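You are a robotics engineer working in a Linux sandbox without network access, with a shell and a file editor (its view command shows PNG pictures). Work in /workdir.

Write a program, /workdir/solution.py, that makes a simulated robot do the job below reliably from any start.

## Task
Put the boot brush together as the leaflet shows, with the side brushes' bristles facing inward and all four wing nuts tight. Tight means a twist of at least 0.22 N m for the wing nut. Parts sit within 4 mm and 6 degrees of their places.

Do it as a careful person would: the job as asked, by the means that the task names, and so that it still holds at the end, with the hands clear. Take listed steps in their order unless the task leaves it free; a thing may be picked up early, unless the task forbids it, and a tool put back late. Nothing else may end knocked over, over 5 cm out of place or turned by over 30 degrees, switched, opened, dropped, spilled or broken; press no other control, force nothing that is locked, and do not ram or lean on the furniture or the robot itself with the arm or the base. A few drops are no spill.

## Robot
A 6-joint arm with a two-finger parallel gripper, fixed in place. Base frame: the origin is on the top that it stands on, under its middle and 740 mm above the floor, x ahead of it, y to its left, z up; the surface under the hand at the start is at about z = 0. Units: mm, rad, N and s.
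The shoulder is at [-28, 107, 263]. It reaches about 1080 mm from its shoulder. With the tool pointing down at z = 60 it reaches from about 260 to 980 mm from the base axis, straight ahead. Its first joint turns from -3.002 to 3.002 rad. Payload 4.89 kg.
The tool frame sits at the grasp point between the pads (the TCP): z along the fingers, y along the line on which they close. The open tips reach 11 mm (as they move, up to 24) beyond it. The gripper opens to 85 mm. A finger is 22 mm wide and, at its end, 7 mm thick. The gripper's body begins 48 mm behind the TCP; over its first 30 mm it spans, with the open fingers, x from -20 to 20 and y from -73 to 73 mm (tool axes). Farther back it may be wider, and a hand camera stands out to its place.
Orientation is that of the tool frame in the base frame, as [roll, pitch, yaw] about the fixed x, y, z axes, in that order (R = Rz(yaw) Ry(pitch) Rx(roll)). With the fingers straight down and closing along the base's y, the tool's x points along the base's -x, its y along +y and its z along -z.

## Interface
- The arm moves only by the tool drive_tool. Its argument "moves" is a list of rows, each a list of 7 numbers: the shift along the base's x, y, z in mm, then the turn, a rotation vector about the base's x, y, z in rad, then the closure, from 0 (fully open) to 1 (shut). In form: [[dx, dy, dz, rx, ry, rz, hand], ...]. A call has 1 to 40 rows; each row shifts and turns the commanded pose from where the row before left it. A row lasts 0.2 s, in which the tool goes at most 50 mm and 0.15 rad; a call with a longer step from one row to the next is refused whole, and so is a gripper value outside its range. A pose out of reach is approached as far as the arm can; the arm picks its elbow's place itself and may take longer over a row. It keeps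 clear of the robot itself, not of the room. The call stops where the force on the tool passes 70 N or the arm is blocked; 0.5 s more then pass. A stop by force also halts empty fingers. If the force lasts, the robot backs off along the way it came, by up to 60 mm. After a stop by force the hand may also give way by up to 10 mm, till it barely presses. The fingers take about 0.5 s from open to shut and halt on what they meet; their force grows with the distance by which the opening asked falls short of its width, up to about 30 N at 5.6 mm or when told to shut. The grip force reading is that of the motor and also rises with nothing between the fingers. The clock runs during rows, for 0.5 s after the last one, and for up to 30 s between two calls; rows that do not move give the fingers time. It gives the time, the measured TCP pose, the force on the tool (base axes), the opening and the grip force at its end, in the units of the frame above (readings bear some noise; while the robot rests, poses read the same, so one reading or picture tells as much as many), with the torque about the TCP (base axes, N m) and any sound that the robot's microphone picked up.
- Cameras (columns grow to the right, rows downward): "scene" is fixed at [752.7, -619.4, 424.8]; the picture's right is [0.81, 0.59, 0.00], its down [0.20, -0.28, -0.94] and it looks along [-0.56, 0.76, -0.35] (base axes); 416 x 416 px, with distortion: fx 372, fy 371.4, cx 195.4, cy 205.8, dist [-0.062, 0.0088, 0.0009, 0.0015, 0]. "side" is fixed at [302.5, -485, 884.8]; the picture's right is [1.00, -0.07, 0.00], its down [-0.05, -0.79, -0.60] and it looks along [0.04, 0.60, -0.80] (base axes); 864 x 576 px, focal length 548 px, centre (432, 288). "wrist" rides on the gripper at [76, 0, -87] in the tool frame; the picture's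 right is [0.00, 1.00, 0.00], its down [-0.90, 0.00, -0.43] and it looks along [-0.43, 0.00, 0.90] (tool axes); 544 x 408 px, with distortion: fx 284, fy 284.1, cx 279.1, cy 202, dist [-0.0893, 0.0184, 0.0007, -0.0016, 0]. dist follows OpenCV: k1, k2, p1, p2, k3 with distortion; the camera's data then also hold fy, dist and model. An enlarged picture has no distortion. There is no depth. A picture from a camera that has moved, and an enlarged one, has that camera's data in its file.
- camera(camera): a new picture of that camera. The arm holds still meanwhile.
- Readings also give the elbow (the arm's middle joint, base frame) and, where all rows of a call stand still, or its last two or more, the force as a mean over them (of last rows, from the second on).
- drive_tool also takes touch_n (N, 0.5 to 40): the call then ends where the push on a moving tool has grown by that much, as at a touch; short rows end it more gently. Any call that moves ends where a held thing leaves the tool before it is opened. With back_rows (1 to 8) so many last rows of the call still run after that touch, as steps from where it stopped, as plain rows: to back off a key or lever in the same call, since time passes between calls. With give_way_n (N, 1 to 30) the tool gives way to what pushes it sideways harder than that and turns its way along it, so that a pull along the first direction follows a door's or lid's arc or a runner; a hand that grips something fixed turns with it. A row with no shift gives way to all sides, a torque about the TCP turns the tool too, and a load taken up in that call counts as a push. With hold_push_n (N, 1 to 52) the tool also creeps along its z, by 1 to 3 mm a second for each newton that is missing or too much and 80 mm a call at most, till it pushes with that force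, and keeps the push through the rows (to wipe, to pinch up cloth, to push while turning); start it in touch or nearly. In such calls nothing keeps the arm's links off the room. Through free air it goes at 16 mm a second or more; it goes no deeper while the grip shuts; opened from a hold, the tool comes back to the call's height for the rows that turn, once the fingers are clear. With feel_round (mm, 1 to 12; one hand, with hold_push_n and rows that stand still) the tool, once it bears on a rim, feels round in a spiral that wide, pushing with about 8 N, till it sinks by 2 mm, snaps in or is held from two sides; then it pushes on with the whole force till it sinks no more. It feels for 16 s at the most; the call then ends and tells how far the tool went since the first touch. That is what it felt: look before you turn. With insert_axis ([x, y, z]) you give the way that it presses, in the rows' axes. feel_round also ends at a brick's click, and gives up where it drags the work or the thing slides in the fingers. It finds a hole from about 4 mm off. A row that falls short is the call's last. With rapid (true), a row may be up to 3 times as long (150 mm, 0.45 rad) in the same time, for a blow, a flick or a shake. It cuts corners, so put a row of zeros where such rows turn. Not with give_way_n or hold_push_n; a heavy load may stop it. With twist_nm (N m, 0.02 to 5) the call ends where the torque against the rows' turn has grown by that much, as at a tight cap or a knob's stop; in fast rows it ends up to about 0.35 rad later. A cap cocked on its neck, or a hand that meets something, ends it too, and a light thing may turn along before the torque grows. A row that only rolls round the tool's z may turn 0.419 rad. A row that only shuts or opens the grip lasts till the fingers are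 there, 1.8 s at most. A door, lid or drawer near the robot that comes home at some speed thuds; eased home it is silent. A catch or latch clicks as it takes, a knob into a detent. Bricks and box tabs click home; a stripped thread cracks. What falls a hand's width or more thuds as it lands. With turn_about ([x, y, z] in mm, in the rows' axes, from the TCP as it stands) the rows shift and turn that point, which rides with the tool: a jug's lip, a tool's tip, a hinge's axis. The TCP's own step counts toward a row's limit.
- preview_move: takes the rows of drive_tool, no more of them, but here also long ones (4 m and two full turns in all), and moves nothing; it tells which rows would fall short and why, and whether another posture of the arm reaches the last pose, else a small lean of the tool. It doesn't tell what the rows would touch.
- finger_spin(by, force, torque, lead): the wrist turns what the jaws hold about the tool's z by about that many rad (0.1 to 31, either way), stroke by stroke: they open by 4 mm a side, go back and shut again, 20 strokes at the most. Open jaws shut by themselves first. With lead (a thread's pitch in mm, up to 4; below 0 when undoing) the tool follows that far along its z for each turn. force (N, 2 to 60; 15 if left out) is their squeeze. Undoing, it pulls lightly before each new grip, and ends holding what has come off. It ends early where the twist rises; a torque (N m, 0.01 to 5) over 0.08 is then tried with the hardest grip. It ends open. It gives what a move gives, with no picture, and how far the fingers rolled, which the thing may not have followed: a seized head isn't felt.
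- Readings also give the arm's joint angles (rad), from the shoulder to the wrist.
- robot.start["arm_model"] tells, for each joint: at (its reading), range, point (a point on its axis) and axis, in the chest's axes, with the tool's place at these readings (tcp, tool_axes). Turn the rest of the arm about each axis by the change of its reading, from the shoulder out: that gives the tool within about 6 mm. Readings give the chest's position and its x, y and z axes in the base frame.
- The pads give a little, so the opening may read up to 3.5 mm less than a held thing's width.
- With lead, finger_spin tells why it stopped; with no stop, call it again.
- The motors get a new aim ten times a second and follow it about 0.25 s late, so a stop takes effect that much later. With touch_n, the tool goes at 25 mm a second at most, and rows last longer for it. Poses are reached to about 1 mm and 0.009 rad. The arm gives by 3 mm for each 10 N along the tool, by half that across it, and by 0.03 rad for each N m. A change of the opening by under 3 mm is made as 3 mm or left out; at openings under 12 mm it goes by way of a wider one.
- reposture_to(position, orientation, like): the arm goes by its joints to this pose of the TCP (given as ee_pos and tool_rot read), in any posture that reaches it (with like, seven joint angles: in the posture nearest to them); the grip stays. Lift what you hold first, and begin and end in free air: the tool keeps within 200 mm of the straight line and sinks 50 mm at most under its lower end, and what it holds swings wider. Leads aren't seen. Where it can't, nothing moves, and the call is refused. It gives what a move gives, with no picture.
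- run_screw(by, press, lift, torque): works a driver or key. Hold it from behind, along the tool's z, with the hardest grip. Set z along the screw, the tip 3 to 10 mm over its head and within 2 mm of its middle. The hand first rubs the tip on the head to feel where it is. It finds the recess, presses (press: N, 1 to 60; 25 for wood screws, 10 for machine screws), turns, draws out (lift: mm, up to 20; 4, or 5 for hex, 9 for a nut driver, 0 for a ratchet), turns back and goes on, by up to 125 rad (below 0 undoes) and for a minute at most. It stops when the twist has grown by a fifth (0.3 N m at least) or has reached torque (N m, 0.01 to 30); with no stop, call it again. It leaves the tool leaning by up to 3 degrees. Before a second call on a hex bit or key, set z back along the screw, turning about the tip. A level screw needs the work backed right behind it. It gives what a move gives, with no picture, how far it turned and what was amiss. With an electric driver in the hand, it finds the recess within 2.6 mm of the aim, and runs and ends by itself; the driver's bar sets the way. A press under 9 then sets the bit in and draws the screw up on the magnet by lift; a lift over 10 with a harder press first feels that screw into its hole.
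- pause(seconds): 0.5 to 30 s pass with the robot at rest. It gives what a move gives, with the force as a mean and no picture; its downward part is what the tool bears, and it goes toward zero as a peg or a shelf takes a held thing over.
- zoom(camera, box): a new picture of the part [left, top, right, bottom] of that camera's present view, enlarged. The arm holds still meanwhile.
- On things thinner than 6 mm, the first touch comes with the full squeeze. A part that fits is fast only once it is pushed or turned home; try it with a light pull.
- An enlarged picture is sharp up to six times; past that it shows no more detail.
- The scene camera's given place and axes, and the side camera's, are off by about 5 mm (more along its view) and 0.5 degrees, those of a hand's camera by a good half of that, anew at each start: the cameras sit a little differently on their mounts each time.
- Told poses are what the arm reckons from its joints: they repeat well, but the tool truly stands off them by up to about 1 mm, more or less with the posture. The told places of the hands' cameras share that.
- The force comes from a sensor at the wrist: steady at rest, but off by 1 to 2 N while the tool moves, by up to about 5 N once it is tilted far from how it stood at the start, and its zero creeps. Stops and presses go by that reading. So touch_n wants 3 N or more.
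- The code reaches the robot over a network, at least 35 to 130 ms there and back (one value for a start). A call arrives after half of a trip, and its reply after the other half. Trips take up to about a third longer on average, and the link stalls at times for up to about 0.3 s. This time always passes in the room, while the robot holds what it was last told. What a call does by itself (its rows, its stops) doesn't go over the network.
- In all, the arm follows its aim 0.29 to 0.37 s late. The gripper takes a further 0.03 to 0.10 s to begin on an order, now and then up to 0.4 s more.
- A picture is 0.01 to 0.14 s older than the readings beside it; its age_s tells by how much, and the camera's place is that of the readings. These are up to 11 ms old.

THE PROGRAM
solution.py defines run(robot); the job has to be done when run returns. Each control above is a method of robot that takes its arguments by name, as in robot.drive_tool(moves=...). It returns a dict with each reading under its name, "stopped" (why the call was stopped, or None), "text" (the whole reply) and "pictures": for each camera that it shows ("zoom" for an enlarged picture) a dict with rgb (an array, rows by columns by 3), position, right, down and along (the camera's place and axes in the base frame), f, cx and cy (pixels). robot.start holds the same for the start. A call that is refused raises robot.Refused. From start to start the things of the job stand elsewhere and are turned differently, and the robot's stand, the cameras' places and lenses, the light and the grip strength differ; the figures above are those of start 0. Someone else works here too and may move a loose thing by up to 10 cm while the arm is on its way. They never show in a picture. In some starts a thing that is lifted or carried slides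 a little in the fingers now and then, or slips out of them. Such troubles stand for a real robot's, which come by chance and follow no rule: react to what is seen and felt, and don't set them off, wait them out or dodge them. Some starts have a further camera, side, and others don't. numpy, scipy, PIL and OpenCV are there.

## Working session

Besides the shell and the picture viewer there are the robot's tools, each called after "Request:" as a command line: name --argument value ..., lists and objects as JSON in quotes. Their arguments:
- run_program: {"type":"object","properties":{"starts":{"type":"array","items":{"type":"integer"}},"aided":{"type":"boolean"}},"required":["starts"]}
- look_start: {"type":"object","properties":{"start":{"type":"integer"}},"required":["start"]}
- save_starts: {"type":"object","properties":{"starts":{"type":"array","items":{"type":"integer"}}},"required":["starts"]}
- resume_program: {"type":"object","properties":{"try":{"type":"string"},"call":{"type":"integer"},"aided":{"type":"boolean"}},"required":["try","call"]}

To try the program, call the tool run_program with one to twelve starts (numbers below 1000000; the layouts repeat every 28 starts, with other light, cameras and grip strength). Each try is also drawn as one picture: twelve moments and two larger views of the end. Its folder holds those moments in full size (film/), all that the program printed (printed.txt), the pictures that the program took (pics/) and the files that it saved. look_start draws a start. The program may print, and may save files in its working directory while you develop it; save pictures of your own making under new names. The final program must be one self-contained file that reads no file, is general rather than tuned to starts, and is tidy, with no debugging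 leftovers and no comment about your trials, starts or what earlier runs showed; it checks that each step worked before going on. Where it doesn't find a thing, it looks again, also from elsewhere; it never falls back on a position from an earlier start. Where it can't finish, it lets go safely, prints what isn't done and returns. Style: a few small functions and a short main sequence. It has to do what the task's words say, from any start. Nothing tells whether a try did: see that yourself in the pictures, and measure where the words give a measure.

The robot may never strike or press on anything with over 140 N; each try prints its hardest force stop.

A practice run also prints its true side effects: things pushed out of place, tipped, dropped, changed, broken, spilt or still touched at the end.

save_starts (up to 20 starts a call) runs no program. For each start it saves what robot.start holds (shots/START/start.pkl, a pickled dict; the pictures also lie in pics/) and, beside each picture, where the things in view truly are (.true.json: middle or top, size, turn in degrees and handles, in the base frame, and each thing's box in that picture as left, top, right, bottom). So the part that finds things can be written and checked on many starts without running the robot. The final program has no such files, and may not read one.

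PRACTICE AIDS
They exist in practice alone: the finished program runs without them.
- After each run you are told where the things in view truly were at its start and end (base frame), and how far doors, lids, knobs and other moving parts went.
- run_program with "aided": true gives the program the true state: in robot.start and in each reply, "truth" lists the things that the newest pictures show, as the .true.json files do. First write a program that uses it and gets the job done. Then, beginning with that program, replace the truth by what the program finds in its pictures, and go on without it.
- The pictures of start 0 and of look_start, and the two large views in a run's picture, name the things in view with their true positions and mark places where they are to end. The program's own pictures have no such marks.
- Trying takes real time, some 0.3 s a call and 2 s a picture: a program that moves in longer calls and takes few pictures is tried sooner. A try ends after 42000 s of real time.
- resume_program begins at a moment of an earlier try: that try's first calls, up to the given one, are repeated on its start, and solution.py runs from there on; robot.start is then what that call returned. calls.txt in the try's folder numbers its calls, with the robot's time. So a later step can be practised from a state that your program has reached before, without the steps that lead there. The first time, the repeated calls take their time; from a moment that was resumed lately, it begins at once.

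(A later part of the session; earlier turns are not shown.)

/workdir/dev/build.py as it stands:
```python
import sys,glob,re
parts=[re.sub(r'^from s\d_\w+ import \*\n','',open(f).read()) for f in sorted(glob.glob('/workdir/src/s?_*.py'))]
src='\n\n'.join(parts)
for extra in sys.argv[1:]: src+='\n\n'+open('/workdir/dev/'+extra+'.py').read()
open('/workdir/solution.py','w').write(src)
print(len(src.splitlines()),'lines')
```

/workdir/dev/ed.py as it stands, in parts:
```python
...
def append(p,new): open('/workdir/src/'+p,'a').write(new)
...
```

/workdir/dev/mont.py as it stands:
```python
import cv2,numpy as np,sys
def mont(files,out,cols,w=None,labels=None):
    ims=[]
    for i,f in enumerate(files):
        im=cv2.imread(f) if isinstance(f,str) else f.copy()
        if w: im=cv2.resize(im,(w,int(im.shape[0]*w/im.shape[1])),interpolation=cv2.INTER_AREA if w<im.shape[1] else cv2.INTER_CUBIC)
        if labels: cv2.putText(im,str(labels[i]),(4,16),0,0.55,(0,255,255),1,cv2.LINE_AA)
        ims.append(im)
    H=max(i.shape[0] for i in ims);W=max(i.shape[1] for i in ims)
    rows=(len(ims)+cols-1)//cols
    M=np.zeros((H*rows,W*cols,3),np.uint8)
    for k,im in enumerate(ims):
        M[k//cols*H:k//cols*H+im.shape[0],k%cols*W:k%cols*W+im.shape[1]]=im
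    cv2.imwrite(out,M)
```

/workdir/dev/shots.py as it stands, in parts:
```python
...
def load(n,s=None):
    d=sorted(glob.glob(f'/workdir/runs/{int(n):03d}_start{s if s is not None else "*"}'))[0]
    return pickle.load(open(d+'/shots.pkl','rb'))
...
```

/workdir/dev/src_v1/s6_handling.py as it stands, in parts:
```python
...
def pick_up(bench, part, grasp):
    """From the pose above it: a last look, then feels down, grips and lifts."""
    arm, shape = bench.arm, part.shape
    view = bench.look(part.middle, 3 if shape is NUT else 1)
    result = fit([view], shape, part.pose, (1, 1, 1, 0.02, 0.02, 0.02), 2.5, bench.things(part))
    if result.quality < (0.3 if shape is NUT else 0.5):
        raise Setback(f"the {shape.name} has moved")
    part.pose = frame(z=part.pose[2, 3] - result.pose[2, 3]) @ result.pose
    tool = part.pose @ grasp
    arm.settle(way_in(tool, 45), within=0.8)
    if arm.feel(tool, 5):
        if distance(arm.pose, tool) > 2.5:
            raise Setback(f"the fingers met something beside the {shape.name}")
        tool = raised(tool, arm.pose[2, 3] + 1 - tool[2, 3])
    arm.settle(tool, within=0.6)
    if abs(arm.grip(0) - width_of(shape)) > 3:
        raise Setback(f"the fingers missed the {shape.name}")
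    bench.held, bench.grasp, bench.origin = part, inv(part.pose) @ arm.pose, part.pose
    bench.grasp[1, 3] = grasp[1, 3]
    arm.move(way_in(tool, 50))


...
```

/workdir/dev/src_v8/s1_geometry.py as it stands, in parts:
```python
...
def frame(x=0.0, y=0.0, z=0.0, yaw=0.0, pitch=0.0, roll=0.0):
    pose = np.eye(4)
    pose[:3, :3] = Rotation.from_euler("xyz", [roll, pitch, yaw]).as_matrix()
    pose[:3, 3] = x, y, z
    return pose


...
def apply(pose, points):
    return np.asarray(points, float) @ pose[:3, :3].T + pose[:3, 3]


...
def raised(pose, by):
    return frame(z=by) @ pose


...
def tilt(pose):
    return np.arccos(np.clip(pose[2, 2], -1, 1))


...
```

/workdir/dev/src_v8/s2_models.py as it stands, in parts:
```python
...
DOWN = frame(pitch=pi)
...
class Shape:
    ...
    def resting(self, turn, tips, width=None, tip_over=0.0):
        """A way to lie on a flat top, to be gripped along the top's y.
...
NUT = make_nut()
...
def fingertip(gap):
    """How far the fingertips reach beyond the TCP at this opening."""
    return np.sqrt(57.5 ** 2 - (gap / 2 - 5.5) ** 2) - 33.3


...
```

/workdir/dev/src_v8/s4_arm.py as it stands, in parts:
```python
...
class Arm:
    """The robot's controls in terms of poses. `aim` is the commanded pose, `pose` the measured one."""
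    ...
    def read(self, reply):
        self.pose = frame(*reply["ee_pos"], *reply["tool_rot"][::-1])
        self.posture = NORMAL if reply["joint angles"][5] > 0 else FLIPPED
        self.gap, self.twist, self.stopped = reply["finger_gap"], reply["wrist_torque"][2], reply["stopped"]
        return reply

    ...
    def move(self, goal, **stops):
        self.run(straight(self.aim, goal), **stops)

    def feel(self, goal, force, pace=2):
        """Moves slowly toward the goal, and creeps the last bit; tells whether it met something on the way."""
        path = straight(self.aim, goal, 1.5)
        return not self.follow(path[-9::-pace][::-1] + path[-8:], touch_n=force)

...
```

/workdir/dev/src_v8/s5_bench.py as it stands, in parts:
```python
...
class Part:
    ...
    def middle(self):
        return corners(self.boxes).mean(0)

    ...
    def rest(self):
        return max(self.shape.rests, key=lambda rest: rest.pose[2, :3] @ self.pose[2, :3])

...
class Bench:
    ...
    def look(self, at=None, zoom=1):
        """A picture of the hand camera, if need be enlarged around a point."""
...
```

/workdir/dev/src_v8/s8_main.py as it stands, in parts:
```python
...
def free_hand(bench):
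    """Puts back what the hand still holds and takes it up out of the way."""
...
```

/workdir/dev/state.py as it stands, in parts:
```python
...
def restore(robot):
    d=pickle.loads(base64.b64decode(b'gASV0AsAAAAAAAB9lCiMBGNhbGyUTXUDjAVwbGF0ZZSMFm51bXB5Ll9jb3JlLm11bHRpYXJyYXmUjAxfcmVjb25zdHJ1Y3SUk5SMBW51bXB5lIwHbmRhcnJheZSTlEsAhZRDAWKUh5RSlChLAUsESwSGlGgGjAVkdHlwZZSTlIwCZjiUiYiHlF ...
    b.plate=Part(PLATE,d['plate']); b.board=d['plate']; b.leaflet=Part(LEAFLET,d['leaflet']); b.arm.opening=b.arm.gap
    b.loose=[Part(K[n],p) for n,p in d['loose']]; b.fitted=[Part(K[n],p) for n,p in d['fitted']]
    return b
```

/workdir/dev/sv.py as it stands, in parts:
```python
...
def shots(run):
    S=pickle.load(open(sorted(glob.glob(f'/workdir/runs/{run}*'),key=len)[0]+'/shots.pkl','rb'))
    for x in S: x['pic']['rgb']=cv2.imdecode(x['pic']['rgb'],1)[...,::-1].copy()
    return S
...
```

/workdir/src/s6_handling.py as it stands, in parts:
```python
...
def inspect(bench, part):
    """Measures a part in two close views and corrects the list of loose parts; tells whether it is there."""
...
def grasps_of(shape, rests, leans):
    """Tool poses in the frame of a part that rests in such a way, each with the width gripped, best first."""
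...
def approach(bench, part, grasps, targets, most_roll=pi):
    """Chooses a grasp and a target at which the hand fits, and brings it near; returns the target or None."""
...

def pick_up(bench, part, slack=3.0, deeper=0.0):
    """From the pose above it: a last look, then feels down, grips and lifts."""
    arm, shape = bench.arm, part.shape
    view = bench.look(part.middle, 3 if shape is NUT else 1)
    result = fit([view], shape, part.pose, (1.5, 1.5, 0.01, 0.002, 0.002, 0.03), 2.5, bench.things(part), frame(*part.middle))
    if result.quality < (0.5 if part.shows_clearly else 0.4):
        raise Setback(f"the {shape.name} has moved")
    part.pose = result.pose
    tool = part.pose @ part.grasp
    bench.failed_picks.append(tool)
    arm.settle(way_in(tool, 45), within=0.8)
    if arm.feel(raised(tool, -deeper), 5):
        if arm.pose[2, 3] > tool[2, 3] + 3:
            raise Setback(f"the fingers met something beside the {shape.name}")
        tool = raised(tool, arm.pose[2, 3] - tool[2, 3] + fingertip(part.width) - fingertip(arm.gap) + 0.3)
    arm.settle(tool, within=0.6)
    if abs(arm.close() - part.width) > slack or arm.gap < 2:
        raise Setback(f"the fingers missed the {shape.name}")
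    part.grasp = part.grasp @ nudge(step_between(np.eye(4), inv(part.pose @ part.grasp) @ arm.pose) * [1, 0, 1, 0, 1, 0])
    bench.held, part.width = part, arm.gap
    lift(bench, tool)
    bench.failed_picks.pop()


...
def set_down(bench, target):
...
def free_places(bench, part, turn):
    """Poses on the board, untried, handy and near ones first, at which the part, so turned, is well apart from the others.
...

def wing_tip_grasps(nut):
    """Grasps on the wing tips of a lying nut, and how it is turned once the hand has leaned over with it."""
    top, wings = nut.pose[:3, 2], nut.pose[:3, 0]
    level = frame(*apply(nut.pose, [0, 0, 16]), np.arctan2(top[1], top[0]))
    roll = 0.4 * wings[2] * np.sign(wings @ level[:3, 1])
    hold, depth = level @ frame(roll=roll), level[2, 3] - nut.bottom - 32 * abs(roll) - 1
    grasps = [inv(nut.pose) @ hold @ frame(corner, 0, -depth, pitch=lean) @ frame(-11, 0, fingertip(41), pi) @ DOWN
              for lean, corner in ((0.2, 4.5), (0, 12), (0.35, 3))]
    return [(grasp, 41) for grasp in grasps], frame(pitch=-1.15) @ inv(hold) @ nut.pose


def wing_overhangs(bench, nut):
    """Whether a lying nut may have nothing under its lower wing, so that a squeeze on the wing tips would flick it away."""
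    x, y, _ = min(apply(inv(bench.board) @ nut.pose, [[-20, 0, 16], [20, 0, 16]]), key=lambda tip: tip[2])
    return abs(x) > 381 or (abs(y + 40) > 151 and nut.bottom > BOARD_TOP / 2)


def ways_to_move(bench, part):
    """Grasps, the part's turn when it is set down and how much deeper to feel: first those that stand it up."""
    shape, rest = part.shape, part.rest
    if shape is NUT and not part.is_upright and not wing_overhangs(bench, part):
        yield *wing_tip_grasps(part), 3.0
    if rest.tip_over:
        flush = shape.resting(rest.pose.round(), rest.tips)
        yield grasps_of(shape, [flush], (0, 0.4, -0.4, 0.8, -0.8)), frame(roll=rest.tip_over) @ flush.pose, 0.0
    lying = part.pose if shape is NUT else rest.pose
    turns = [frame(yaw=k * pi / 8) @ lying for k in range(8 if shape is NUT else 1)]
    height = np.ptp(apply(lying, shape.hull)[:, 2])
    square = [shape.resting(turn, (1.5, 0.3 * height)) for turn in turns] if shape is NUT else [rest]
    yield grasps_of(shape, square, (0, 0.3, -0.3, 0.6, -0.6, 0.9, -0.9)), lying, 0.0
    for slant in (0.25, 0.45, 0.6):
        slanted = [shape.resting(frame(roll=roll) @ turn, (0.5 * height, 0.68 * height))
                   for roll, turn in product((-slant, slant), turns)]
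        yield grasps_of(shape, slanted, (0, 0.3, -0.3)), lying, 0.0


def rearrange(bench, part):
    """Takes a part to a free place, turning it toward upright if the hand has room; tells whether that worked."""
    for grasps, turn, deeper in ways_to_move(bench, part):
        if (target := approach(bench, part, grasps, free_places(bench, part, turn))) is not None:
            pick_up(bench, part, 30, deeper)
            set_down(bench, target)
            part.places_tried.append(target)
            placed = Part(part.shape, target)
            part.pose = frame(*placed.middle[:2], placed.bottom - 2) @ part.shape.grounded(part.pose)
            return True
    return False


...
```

```bash
cd /workdir && grep -n "wings\[2\]\|wings @\|0\.4 \* w" dev/src_v[1-4]/*.py | cut -c1-200; grep -ln "wing\|nut" dev/e[0-9]*.py dev/t[0-9].py | tr '\n' ' '; echo; for f in $(grep -l "REARRANGE wing" runs/0[234]*/log.txt); do echo -n "$(basename $(dirname $f)): "; grep "REARRANGE wing" $f | awk '{printf "%s ", $6}'; echo -n "; "; done
```

```text
dev/src_v2/s6_handling.py:125:    roll = 0.4 * wings[2] * np.sign(wings @ level[:3, 1])
dev/src_v3/s6_handling.py:137:    roll = 0.4 * wings[2] * np.sign(wings @ level[:3, 1])
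dev/src_v4/s6_handling.py:151:    roll = 0.4 * wings[2] * np.sign(wings @ level[:3, 1])
dev/e1.py dev/e10.py dev/e11.py dev/e15.py dev/e23.py dev/e4.py dev/e7.py 
021_start33: 17.5 28.3 27.6 41.5 41.5 41.5 28.3 ; 021_start45: 28.8 18.0 30.4 29.2 14.4 ; 021_start50: 16.0 ; 021_start52: 31.8 28.5 29.2 ; 022_start32: 28.5 28.1 28.1 ; 022_start36: 28.1 28.1 27.6 41.6 ; 022_start37: 27.7 28.5 ; 022_start42: 27.6 13.6 16.0 ; 022_start44: 40.8 41.6 ; 022_start55: 27.6 41.6 28.0 ; 022_start78: 27.1 41.6 19.6 28.3 ; 023_start10: 28.4 28.4 ; 023_start13: 17.6 28.4 3.6 28.4 None None None None None ; 023_start2: 40.5 16.1 41.6 41.6 41.6 41.6 41.6 41.6 41.6 41.6 28.1 28.1 ; 023_start3: 15.5 27.9 ; 028_start152: 17.7 17.7 28.1 28.3 17.2 27.6 ; 028_start155: 28.0 27.5 ; 028_start166: 28.4 16.8 28.0 ; 032_start228: 28.0 28.0 28.0 ; 032_start232: 17.5 28.3 28.3 28.3 41.5 ; 032_start236: 17.2 16.8 28.1 28.1 17.2 29.7 ; 032_start240: 16.1 28.4 41.6 ; 032_start244: 41.5 28.3 ; 032_start245: 28.4 ; 037_start207: 28.1 28.1 ; 037_start214: 16.0 28.0 ; 039_start294: 41.4 15.5 18.1 28.5 15.2 28.1 ; 039_start322: 27.9 27.9 ; 048_start388: 17.7 28.3 ; 
```

```bash
cd /workdir && cat > dev/e25.py <<'E'
def experiment(robot):
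    b=restore(robot); arm=b.arm; arm.move(raised(arm.aim,60)); nut=b.loose[0]
    level=frame(roll=pi/2)
    for k in range(3):
        inspect(b,nut); print('slope',round(nut.pose[2,0],2))
        grasps=grasps_of(NUT,[NUT.resting(level,(4.5,))],(0,0.15,-0.15))
        target=approach(b,nut,grasps,free_places(b,nut,level))
        pick_up(b,nut,30); print('axis gap',arm.gap); set_down(b,target)
        b.look(nut.middle,3)
        inspect(b,nut); print('slope',round(nut.pose[2,0],2))
        grasps,turn=wing_tip_grasps(nut)
        target=approach(b,nut,grasps,free_places(b,nut,turn))
        pick_up(b,nut,30,3.0); print('tip gap',arm.gap); b.look(apply(arm.pose,[0,0,20]),3)
        set_down(b,target if k==2 else nut.pose)
    inspect(b,nut); print('tilt',tilt(nut.pose))
E
python3 dev/build.py e25 hook state
python3 - <<'E'
import json,glob,os,sys
sys.path.insert(0,'dev'); from mont import mont
out=[];lab=[]
for run in sorted(glob.glob('runs/04[34]_*')):
    if '388' in run: continue
    fs=sorted((f for f in glob.glob(f'{run}/pics/*.json') if not os.path.basename(f).startswith('000_')),key=lambda f:int(os.path.basename(f).split('_')[0]))
    F=[json.load(open(f))['f'] for f in fs]; f0=F[0]
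    sv=[i for i,f in enumerate(F) if 1.75<f/f0<2.1]
    starts=[i for i in sv if i-2 not in sv][1:]
    for i in starts: out.append(fs[i-2][:-4]+'png'); lab.append(run[-3:]+' '+os.path.basename(fs[i-2])[:-5])
mont(out,'dev/m.png',5,310,lab)
E
```

```text
1552 lines
```

Request:
resume_program --try "044_start388" --call 885 --aided true

```text
start 388: the program ran to its end; ended at 1647 s after 198 calls; force stops 0; side effects: none; picture: runs/049_start388/film.png
truly, at the start (base frame, mm): mud scraper bar middle [491.0, -60.0, 29.0], turned -45.0 degrees; sole brush middle [260.0, 90.0, 28.0], turned -45.0 degrees; sole brush middle [76.0, 253.0, 28.0], turned -45.0 degrees; sole brush middle [416.0, -158.0, 26.0], turned 1.0 degrees; spacer rail middle [251.0, 350.0, 24.0], turned -45.0 degrees; side brush middle [231.0, 430.0, 32.0], turned 141.0 degrees; top bar middle [138.0, 463.0, 15.0], turned -45.0 degrees; spacer rail middle [520.0, 81.0, 24.0], turned -45.0 degrees; side brush middle [576.0, 25.0, 32.0], turned 135.0 degrees; top bar middle [687.0, 23.0, 15.0], turned -32.0 degrees; wing nut middle [-21.0, 291.0, 8.0], turned 126.0 degrees; wing nut middle [88.0, 343.0, 19.0], turned 45.0 degrees; wing nut middle [-2.0, 372.0, 18.0], turned -138.0 degrees; wing nut middle [185.0, 257.0, 18.0], turned -70.0 degrees; boot brush leaflet middle [527.0, 357.0, 133.0], turned -45.0 degrees; boot brush plate middle [364.0, 194.0, 67.0], turned -45.0 degrees
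truly, at the end (base frame, mm): mud scraper bar middle [491.0, -60.0, 29.0], turned -45.0 degrees; sole brush middle [375.0, 206.0, 36.0], turned -45.0 degrees; sole brush middle [408.0, 240.0, 36.0], turned 135.0 degrees; sole brush middle [341.0, 172.0, 36.0], turned -45.0 degrees; spacer rail middle [301.0, 280.0, 46.0], turned -45.0 degrees; side brush middle [311.0, 269.0, 83.0], turned -45.0 degrees; top bar middle [301.0, 280.0, 112.0], turned -44.0 degrees; spacer rail middle [450.0, 132.0, 46.0], turned -45.0 degrees; side brush middle [438.0, 142.0, 83.0], turned 135.0 degrees; top bar middle [449.0, 131.0, 112.0], turned -45.0 degrees; wing nut middle [415.0, 97.0, 128.0], turned 158.0 degrees; wing nut middle [266.0, 246.0, 128.0], turned -166.0 degrees; wing nut middle [63.0, 359.0, 19.0], turned 56.0 degrees; wing nut middle [334.0, 314.0, 128.0], turned -142.0 degrees; blue work board middle [335.0, 166.0, 5.0], turned -45.0 degrees; boot brush plate middle [364.0, 195.0, 67.0], turned -45.0 degrees
slope 0.32
axis gap 16.3
slope 0.3
tip gap 27.9
slope 0.32
axis gap 16.3
slope -0.26
tip gap 27.6
slope -0.28
axis gap 16.3
slope -0.28
tip gap 27.9
tilt 5.139584174653278e-05
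real 359 s, cpu 28 s, sim 1647 s, 28 pictures
```

View /workdir/dev/m.png

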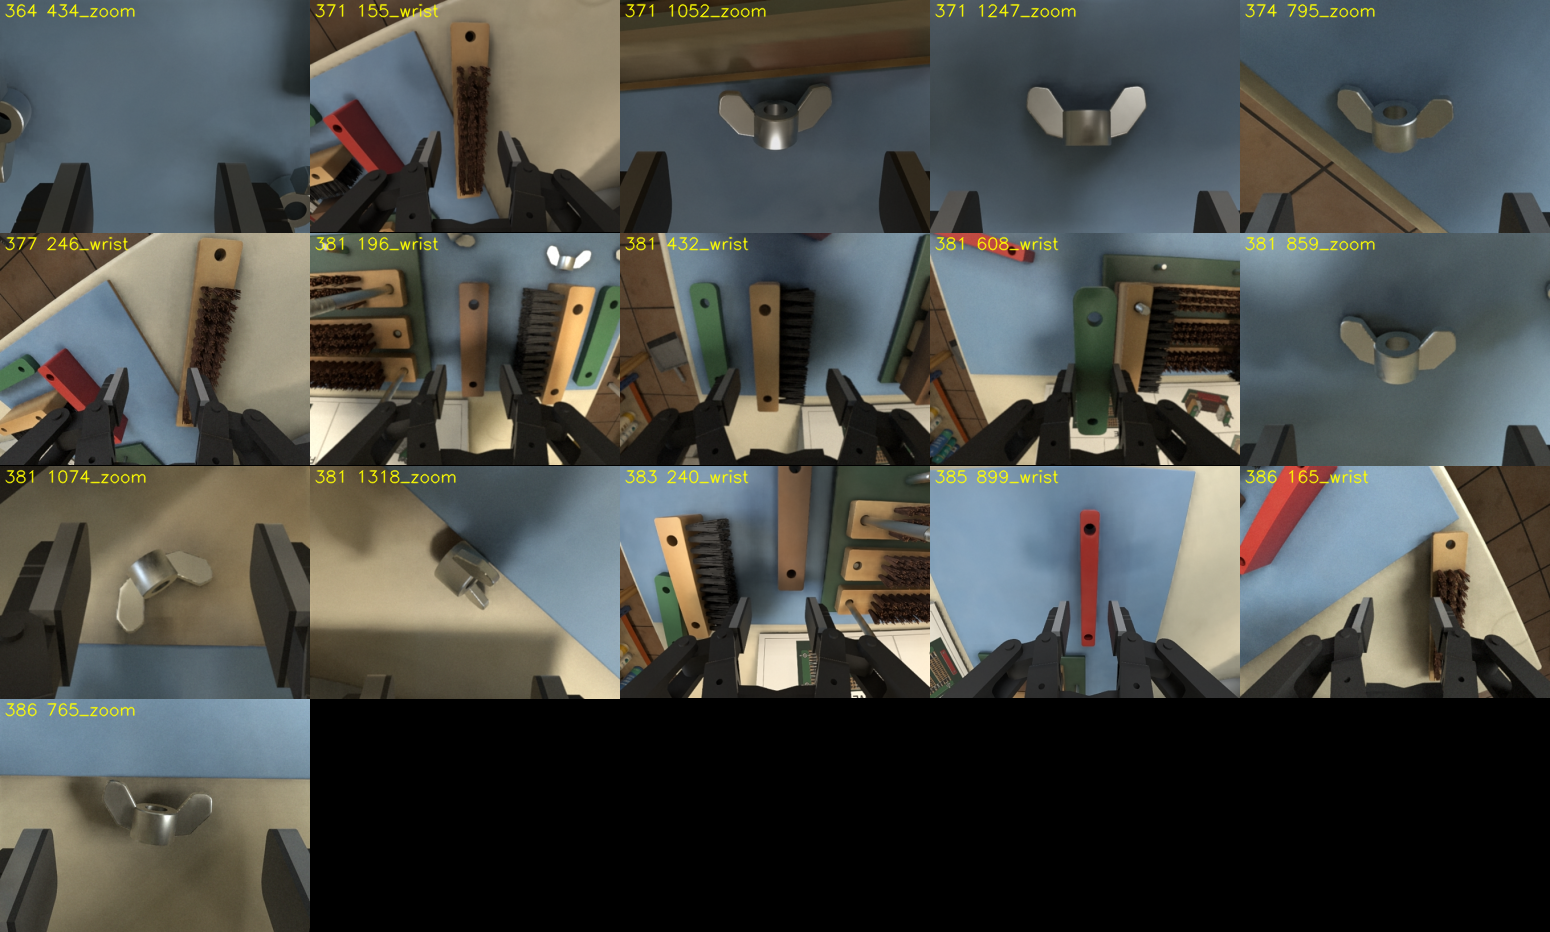

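```bash
cd /workdir && python3 - <<'E'
import sys,pickle,cv2; sys.path.insert(0,'dev')
from mont import mont
S=pickle.load(open('runs/049_start388/shots.pkl','rb'))
k=[i for i,s in enumerate(S) if s['tag'].startswith('look/experiment')]
mont([cv2.imdecode(S[i]['pic']['rgb'],1) for i in k],'dev/m.png',3,500,[(i,S[i]['gap']) for i in k])
E
grep -v "^ *[0-9.]* fit " runs/049_start388/log.txt | cut -c1-175 | head -22
```

```text
1375.2 INSPECT wing(-384,-132,-0.4|-91|89) shots 2
1388.4 #16 drive_tool {'touch_n': 5} ->  [1.9, 377.2, 38.1] F [0.5, -0.1, 0.5] M [0.04, 0.07, 0.0] gap 36.9  pick_up/experiment/_run_code/_run_module_as_main
1406.9 #29 drive_tool {'touch_n': 4} -> stopped in row 20: the force on the tool changed [70.5, 347.7, 38.6] F [0.4, 0.2, 0.9] M [0.0, 0.11, 0.04] gap 16.3  set_down/experimen
1412.8 #32 drive_tool {'touch_n': 15} ->  [70.4, 347.8, 63.6] F [0.2, -0.8, 0.1] M [0.12, 0.08, 0.01] gap 21.7  let_go/set_down/experiment/_run_code/_run_module_as_main
1417.6 INSPECT wing(-322,-100,-0.4|4|89) shots 6
1434.0 #48 drive_tool {'touch_n': 5} ->  [60.1, 350.2, 35.4] F [-0.5, -0.3, -0.1] M [0.02, -0.05, 0.0] gap 57.6  pick_up/experiment/_run_code/_run_module_as_main
1451.4 #63 drive_tool {'touch_n': 4} -> stopped in row 19: the force on the tool changed [59.6, 350.2, 42.8] F [0.0, -0.2, 0.6] M [0.05, 0.04, 0.03] gap 27.9  set_down/experim
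1456.8 #66 drive_tool {'touch_n': 15} ->  [57.9, 352.0, 67.9] F [-0.2, -0.5, -0.6] M [0.07, -0.01, 0.02] gap 33.6  let_go/set_down/experiment/_run_code/_run_module_as_main
1464.2 INSPECT wing(-329,-100,-0.4|1|89) shots 10
1478.3 #81 drive_tool {'touch_n': 5} ->  [56.2, 360.1, 36.3] F [-1.1, 0.4, 0.8] M [-0.03, -0.13, 0.03] gap 36.5  pick_up/experiment/_run_code/_run_module_as_main
1493.6 #92 drive_tool {'touch_n': 4} -> stopped in row 19: the force on the tool changed [67.9, 350.7, 37.9] F [0.3, -0.2, 1.2] M [0.03, 0.07, 0.02] gap 16.0  set_down/experim
1499.5 #95 drive_tool {'touch_n': 15} ->  [67.7, 350.2, 62.8] F [-0.2, -0.3, 0.4] M [0.04, 0.01, 0.0] gap 21.7  let_go/set_down/experiment/_run_code/_run_module_as_main
1504.4 INSPECT wing(-318,-101,-0.1|-3|90) shots 14
1518.7 #110 drive_tool {'touch_n': 5} ->  [67.1, 342.8, 35.1] F [-0.3, -0.5, 1.2] M [0.02, 0.04, 0.03] gap 57.6  pick_up/experiment/_run_code/_run_module_as_main
1536.7 #125 drive_tool {'touch_n': 4} -> stopped in row 18: the force on the tool changed [66.1, 342.6, 42.5] F [0.0, 0.0, 1.1] M [-0.06, 0.17, 0.05] gap 27.6  set_down/experi
1542.1 #128 drive_tool {'touch_n': 15} ->  [68.0, 340.5, 67.7] F [0.5, -0.5, 0.3] M [0.04, 0.14, 0.04] gap 32.9  let_go/set_down/experiment/_run_code/_run_module_as_main
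1549.3 INSPECT wing(-312,-100,-0.3|5|90) shots 18
1561.3 #142 drive_tool {'touch_n': 5} ->  [77.4, 339.9, 36.9] F [0.7, 0.4, 1.2] M [-0.09, 0.14, 0.09] gap 36.9  pick_up/experiment/_run_code/_run_module_as_main
1576.0 #153 drive_tool {'touch_n': 4} -> stopped in row 20: the force on the tool changed [68.0, 350.0, 38.2] F [0.1, -0.2, 0.7] M [0.04, 0.06, 0.03] gap 16.0  set_down/experi
1581.3 #156 drive_tool {'touch_n': 15} ->  [67.9, 349.9, 62.8] F [0.0, 0.3, 0.6] M [-0.04, 0.02, 0.0] gap 21.7  let_go/set_down/experiment/_run_code/_run_module_as_main
1586.2 INSPECT wing(-317,-101,-0.7|-4|90) shots 22
1601.7 #172 drive_tool {'touch_n': 5} ->  [66.8, 342.6, 33.8] F [0.5, -0.5, 2.6] M [0.01, 0.15, 0.06] gap 57.6  pick_up/experiment/_run_code/_run_module_as_main
```

View /workdir/dev/m.png

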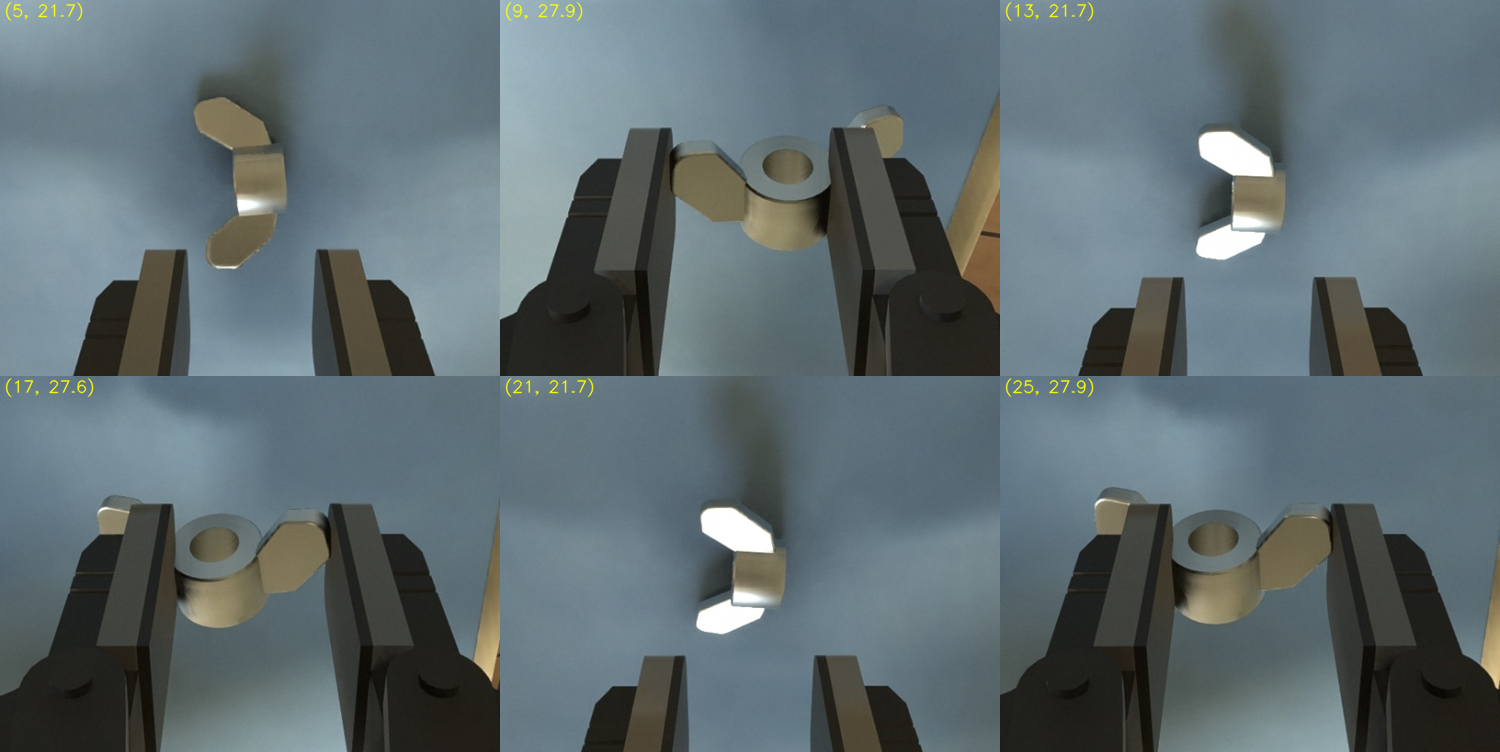

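```bash
cd /workdir && cat > dev/e26.py <<'E'
def hub_wing(nut,D,leans=((0.2, 4.5), (0, 12), (0.35, 3))):
    top, wings = nut.pose[:3, 2], nut.pose[:3, 0]
    level = frame(*apply(nut.pose, [0, 0, 16]), np.arctan2(top[1], top[0]))
    slope = wings[2] * np.sign(wings @ level[:3, 1])
    hold = level @ frame(roll=0.4*slope)
    grasps = [inv(nut.pose) @ hold @ frame(corner, 6*np.sign(slope), -D-(corner+3.5)*lean, pitch=lean) @ frame(-11, 0, fingertip(28), pi) @ DOWN
              for lean, corner in leans]
    return [(grasp, 28) for grasp in grasps], frame(pitch=-1.15) @ inv(hold) @ nut.pose
def experiment(robot):
    b=restore(robot); arm=b.arm; arm.move(raised(arm.aim,60)); nut=b.loose[0]
    home=b.board@frame(-270,-40,2,0)
    inspect(b,nut); grasps,turn,_=next(ways_to_move(b,nut))
    target=approach(b,nut,grasps,[home@nut.rest.pose]); pick_up(b,nut,30); set_down(b,target)
    g0=Arm.grip; trace=[]
    def grip(self,o):
        g=g0(self,o); trace.append((g,self.pose[2,3],STATE['last']['wrist_force'][2])); return g
    Arm.grip=grip
    for D in (1.5,0.5,-0.5,2.5,-1.5,1.5,0.5,-0.5,-2.5):
        if not inspect(b,nut): print('lost'); return
        grasps,turn=hub_wing(nut,D); b.failed_picks=[]
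        target=approach(b,nut,grasps,[home@frame(yaw=y)@nut.rest.pose for y in (0,.8,-.8,1.6,-1.6)]); trace.clear()
        z=(nut.pose@nut.grasp)[2,3]; head='D %.1f slope %.2f bottom %.1f'%(D,nut.pose[2,0],nut.bottom)
        try:
            pick_up(b,nut,30); b.look(apply(arm.pose,[0,0,20]),3); robot.pause(seconds=5); 
            print(head,' '.join('%.0f/%.1f/%.0f'%(g,h-z,f) for g,h,f in trace),'held',STATE['last']['finger_gap'])
            set_down(b,target)
        except Setback as e:
            print(head,' '.join('%.0f/%.1f/%.0f'%(g,h-z,f) for g,h,f in trace),'FAILED'); b.held=None; free_hand(b)
E
python3 dev/build.py e26 hook state
```

```text
1565 lines
```

Request:
resume_program --try "044_start388" --call 885

```text
start 388: the program ran to its end; ended at 1880 s after 314 calls; force stops 0; side effects: none; picture: runs/050_start388/film.png
truly, at the start (base frame, mm): mud scraper bar middle [491.0, -60.0, 29.0], turned -45.0 degrees; sole brush middle [260.0, 90.0, 28.0], turned -45.0 degrees; sole brush middle [76.0, 253.0, 28.0], turned -45.0 degrees; sole brush middle [416.0, -158.0, 26.0], turned 1.0 degrees; spacer rail middle [251.0, 350.0, 24.0], turned -45.0 degrees; side brush middle [231.0, 430.0, 32.0], turned 141.0 degrees; top bar middle [138.0, 463.0, 15.0], turned -45.0 degrees; spacer rail middle [520.0, 81.0, 24.0], turned -45.0 degrees; side brush middle [576.0, 25.0, 32.0], turned 135.0 degrees; top bar middle [687.0, 23.0, 15.0], turned -32.0 degrees; wing nut middle [-21.0, 291.0, 8.0], turned 126.0 degrees; wing nut middle [88.0, 343.0, 19.0], turned 45.0 degrees; wing nut middle [-2.0, 372.0, 18.0], turned -138.0 degrees; wing nut middle [185.0, 257.0, 18.0], turned -70.0 degrees; boot brush leaflet middle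 [527.0, 357.0, 133.0], turned -45.0 degrees; boot brush plate middle [364.0, 194.0, 67.0], turned -45.0 degrees
truly, at the end (base frame, mm): mud scraper bar middle [491.0, -60.0, 29.0], turned -45.0 degrees; sole brush middle [375.0, 206.0, 36.0], turned -45.0 degrees; sole brush middle [408.0, 240.0, 36.0], turned 135.0 degrees; sole brush middle [341.0, 172.0, 36.0], turned -45.0 degrees; spacer rail middle [301.0, 280.0, 46.0], turned -45.0 degrees; side brush middle [311.0, 269.0, 83.0], turned -45.0 degrees; top bar middle [301.0, 280.0, 112.0], turned -44.0 degrees; spacer rail middle [450.0, 132.0, 46.0], turned -45.0 degrees; side brush middle [438.0, 142.0, 83.0], turned 135.0 degrees; top bar middle [449.0, 131.0, 112.0], turned -45.0 degrees; wing nut middle [415.0, 97.0, 128.0], turned 158.0 degrees; wing nut middle [266.0, 246.0, 128.0], turned -166.0 degrees; wing nut middle [150.0, 333.0, 17.0], turned -63.0 degrees; wing nut middle [334.0, 314.0, 128.0], turned -142.0 degrees; boot brush plate middle [364.0, 195.0, 67.0], turned -45.0 degrees; blue work board middle [335.0, 166.0, 5.0], turned -45.0 degrees
D 1.5 slope 0.32 bottom 8.4 39/0.4/-0 36/0.6/1 32/1.3/3 28/2.0/7 28/2.0/7 28/2.0/7 held 27.9
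D 0.5 slope 0.32 bottom 8.6 40/0.8/0 36/0.8/1 30/1.1/2 28/1.8/3 28/1.9/4 28/1.9/4 held 27.6
D -0.5 slope 0.32 bottom 8.8 39/-0.6/0 35/-0.6/0 30/-0.3/2 28/0.4/0 28/0.5/0 28/0.5/3 held 27.9
D 2.5 slope 0.32 bottom 8.8 40/0.3/1 35/0.8/5 31/1.7/7 28/2.7/9 28/2.8/9 28/2.7/9 held 27.9
D -1.5 slope 0.32 bottom 8.9 40/-0.3/0 36/-0.3/0 30/-0.3/0 28/-0.4/0 28/-0.4/1 28/-0.4/1 held 27.9
D 1.5 slope 0.32 bottom 7.9 40/0.3/3 36/0.9/6 32/1.8/2 28/2.9/4 20/1.2/-0 18/1.3/0 17/1.3/0 17/1.4/0 held 16.7
D 0.5 slope -0.32 bottom 8.7 40/0.2/1 36/0.2/1 30/0.6/2 28/0.9/4 28/1.0/4 28/1.0/3 held 27.9
D -0.5 slope -0.32 bottom 8.5 40/0.4/1 36/0.4/0 30/0.4/1 28/0.7/1 28/0.7/1 28/0.8/1 held 27.9
D -2.5 slope -0.26 bottom 8.6 40/-0.0/1 36/-0.0/1 30/-0.0/1 27/0.3/2 22/2.7/9 16/-0.1/0 15/0.1/1 15/0.9/3 FAILED
real 670 s, cpu 38 s, sim 1880 s, 40 pictures
```

```bash
cd /workdir && python3 - <<'E'
p='src/s6_handling.py'; s=open(p).read()
a=s.index('def wing_tip_grasps'); b=s.index('def wing_overhangs')
s=s[:a]+'''def wing_grasps(nut):
    """Grasps along the wings of a lying nut, and how it is turned once the hand has leaned over with it.

    A wing that slopes down to the ground gives its pad no hold, so that pad passes over it and bears on the hub.
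    """
    top, wings = nut.pose[:3, 2], nut.pose[:3, 0]
    level = frame(*apply(nut.pose, [0, 0, 16]), np.arctan2(top[1], top[0]))
    slope = np.arcsin(wings[2]) * np.sign(wings @ level[:3, 1])
    high_side = np.sign(slope) * (abs(slope) > 0.15)
    hold = level @ frame(roll=slope - 0.2 * high_side) @ frame(y=6 * high_side)
    width, depth = (28, 1.5) if high_side else (41, level[2, 3] - nut.bottom - 32 * abs(slope) - 1)
    grasps = [inv(nut.pose) @ hold @ frame(corner, 0, -depth, pitch=lean) @ frame(-11, 0, fingertip(width), pi) @ DOWN
              for lean, corner in ((0.2, 4.5), (0, 12), (0.35, 3))]
    return [(grasp, width) for grasp in grasps], frame(pitch=-1.15) @ inv(hold) @ nut.pose


'''+s[b:]
s=s.replace("so that a squeeze on the wing tips would flick it away","so that a squeeze along the wings would flick it away")
s=s.replace('''"""Grasps, the part's turn when it is set down and how much deeper to feel: first those that stand it up."""''','''"""Grasps, and the part's turn when it is set down: first those that stand it up."""''')
s=s.replace("yield *wing_tip_grasps(part), 3.0","yield wing_grasps(part)").replace("@ flush.pose, 0.0","@ flush.pose").replace(", lying, 0.0",", lying")
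s=s.replace("for grasps, turn, deeper in","for grasps, turn in").replace("pick_up(bench, part, 30, deeper)","pick_up(bench, part, 30)")
s=s.replace("slack=3.0, deeper=0.0","slack=3.0").replace("arm.feel(raised(tool, -deeper), 5)","arm.feel(tool, 5)")
open(p,'w').write(s)
E
grep -n "deeper\|wing_tip" src/*.py; cat > dev/e26.py <<'E'
def experiment(robot):
    b=restore(robot); arm=b.arm; arm.move(raised(arm.aim,60)); nut=b.loose[0]; R=np.random.default_rng(1)
    home=b.board@frame(-270,-40,2,0)
    inspect(b,nut); grasps,turn=next(ways_to_move(b,nut))
    target=approach(b,nut,grasps,[home@nut.rest.pose]); pick_up(b,nut,30); set_down(b,target)
    g0=Arm.grip; trace=[]
    def grip(self,o):
        g=g0(self,o); trace.append((g,self.pose[2,3],STATE['last']['wrist_force'][2])); return g
    Arm.grip=grip
    for n in range(16):
        if not inspect(b,nut): print('lost'); return
        grasps,turn=wing_grasps(nut); b.failed_picks=[]
        target=approach(b,nut,grasps[n%3:n%3+1],free_places(b,nut,turn) if n==15 else [home@frame(yaw=y)@NUT.rests[1+n%2].pose for y in R.uniform(-3,3,9)]); trace.clear()
        if target is None: print('none',n%3); continue
        z=(nut.pose@nut.grasp)[2,3]; head='g%d p%d slope %.2f bottom %.1f'%(n%3,arm.posture,nut.pose[2,0],nut.bottom)
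        try:
            pick_up(b,nut,30); b.look(apply(arm.pose,[0,0,20]),3); robot.pause(seconds=3); 
            print(head,' '.join('%.0f/%.1f/%.0f'%(g,h-z,f) for g,h,f in trace[2:]),'held',STATE['last']['finger_gap'])
            set_down(b,target)
        except Setback as e:
            print(head,' '.join('%.0f/%.1f/%.0f'%(g,h-z,f) for g,h,f in trace),'FAILED'); b.held=None; free_hand(b)
    nut.pose=frame(*nut.middle[:2],9); inspect(b,nut); print(tilt(nut.pose))
E
python3 dev/build.py e26 hook state
```

```text
1564 lines
```

Request:
resume_program --try "044_start388" --call 885

```text
start 388: the program ran to its end; ended at 1997 s after 343 calls; force stops 0; side effects: none; picture: runs/051_start388/film.png
truly, at the start (base frame, mm): mud scraper bar middle [491.0, -60.0, 29.0], turned -45.0 degrees; sole brush middle [260.0, 90.0, 28.0], turned -45.0 degrees; sole brush middle [76.0, 253.0, 28.0], turned -45.0 degrees; sole brush middle [416.0, -158.0, 26.0], turned 1.0 degrees; spacer rail middle [251.0, 350.0, 24.0], turned -45.0 degrees; side brush middle [231.0, 430.0, 32.0], turned 141.0 degrees; top bar middle [138.0, 463.0, 15.0], turned -45.0 degrees; spacer rail middle [520.0, 81.0, 24.0], turned -45.0 degrees; side brush middle [576.0, 25.0, 32.0], turned 135.0 degrees; top bar middle [687.0, 23.0, 15.0], turned -32.0 degrees; wing nut middle [-21.0, 291.0, 8.0], turned 126.0 degrees; wing nut middle [88.0, 343.0, 19.0], turned 45.0 degrees; wing nut middle [-2.0, 372.0, 18.0], turned -138.0 degrees; wing nut middle [185.0, 257.0, 18.0], turned -70.0 degrees; boot brush leaflet middle [527.0, 357.0, 133.0], turned -45.0 degrees; boot brush plate middle [364.0, 194.0, 67.0], turned -45.0 degrees
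truly, at the end (base frame, mm): mud scraper bar middle [491.0, -60.0, 29.0], turned -45.0 degrees; sole brush middle [375.0, 206.0, 36.0], turned -45.0 degrees; sole brush middle [408.0, 240.0, 36.0], turned 135.0 degrees; sole brush middle [341.0, 172.0, 36.0], turned -45.0 degrees; spacer rail middle [301.0, 280.0, 46.0], turned -45.0 degrees; side brush middle [311.0, 269.0, 83.0], turned -45.0 degrees; top bar middle [301.0, 280.0, 112.0], turned -45.0 degrees; spacer rail middle [450.0, 132.0, 46.0], turned -45.0 degrees; side brush middle [438.0, 142.0, 83.0], turned 135.0 degrees; top bar middle [449.0, 131.0, 112.0], turned -45.0 degrees; wing nut middle [415.0, 97.0, 128.0], turned 158.0 degrees; wing nut middle [266.0, 246.0, 128.0], turned -166.0 degrees; wing nut middle [129.0, 361.0, 19.0], turned 76.0 degrees; wing nut middle [334.0, 314.0, 128.0], turned -142.0 degrees; boot brush plate middle [364.0, 195.0, 67.0], turned -45.0 degrees; blue work board middle [335.0, 166.0, 5.0], turned -45.0 degrees
none 0
g1 p-1 slope 0.32 bottom 8.9 30/0.9/4 28/1.6/6 28/1.7/6 held 28.3
none 2
g0 p1 slope 0.30 bottom 8.3 31/0.3/1 28/0.6/4 28/0.6/4 held 28.3
none 1
g2 p1 slope 0.32 bottom 8.7 31/0.5/1 28/1.1/4 28/1.1/4 28/1.1/4 held 27.6
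none 0
g1 p1 slope 0.32 bottom 8.5 31/1.1/3 28/2.1/6 28/2.0/7 held 28.3
none 2
g0 p1 slope 0.32 bottom 8.6 31/0.3/0 28/0.9/0 28/0.9/0 28/0.9/0 held 27.9
none 1
g2 p1 slope 0.32 bottom 8.4 30/0.6/1 28/1.3/4 28/1.3/4 28/1.3/4 held 27.6
none 0
g1 p1 slope 0.32 bottom 8.6 30/0.9/2 28/1.9/7 28/1.9/7 held 28.3
none 2
g0 p1 slope 0.32 bottom 8.9 31/0.5/0 28/0.8/1 28/0.8/0 28/0.8/0 held 27.9
7.973026678655643e-05
real 742 s, cpu 86 s, sim 1997 s, 55 pictures
```

```bash
cd /workdir && python3 - <<'E'
p='src/s6_handling.py'; s=open(p).read()
a=s.index('    width, depth = (28, 1.5)'); b=s.index('def wing_overhangs')
s=s[:a]+'''    grasps, to_ground = [], level[2, 3] - nut.bottom - 32 * abs(slope) - 1
    for lean, corner, to_wing in ((0.2, 4.5, 1.5), (0, 12, 0.4), (0.35, 3, 1.5)):
        width, depth = (28, to_wing) if high_side else (41, to_ground)
        tool = hold @ frame(corner, 0, -depth, pitch=lean) @ frame(-11, 0, fingertip(width), pi) @ DOWN
        grasps.append((inv(nut.pose) @ tool, width))
    return grasps, frame(pitch=-1.15) @ inv(hold) @ nut.pose


'''+s[b:]
open(p,'w').write(s)
E
python3 dev/build.py hook
```

```text
1534 lines
```

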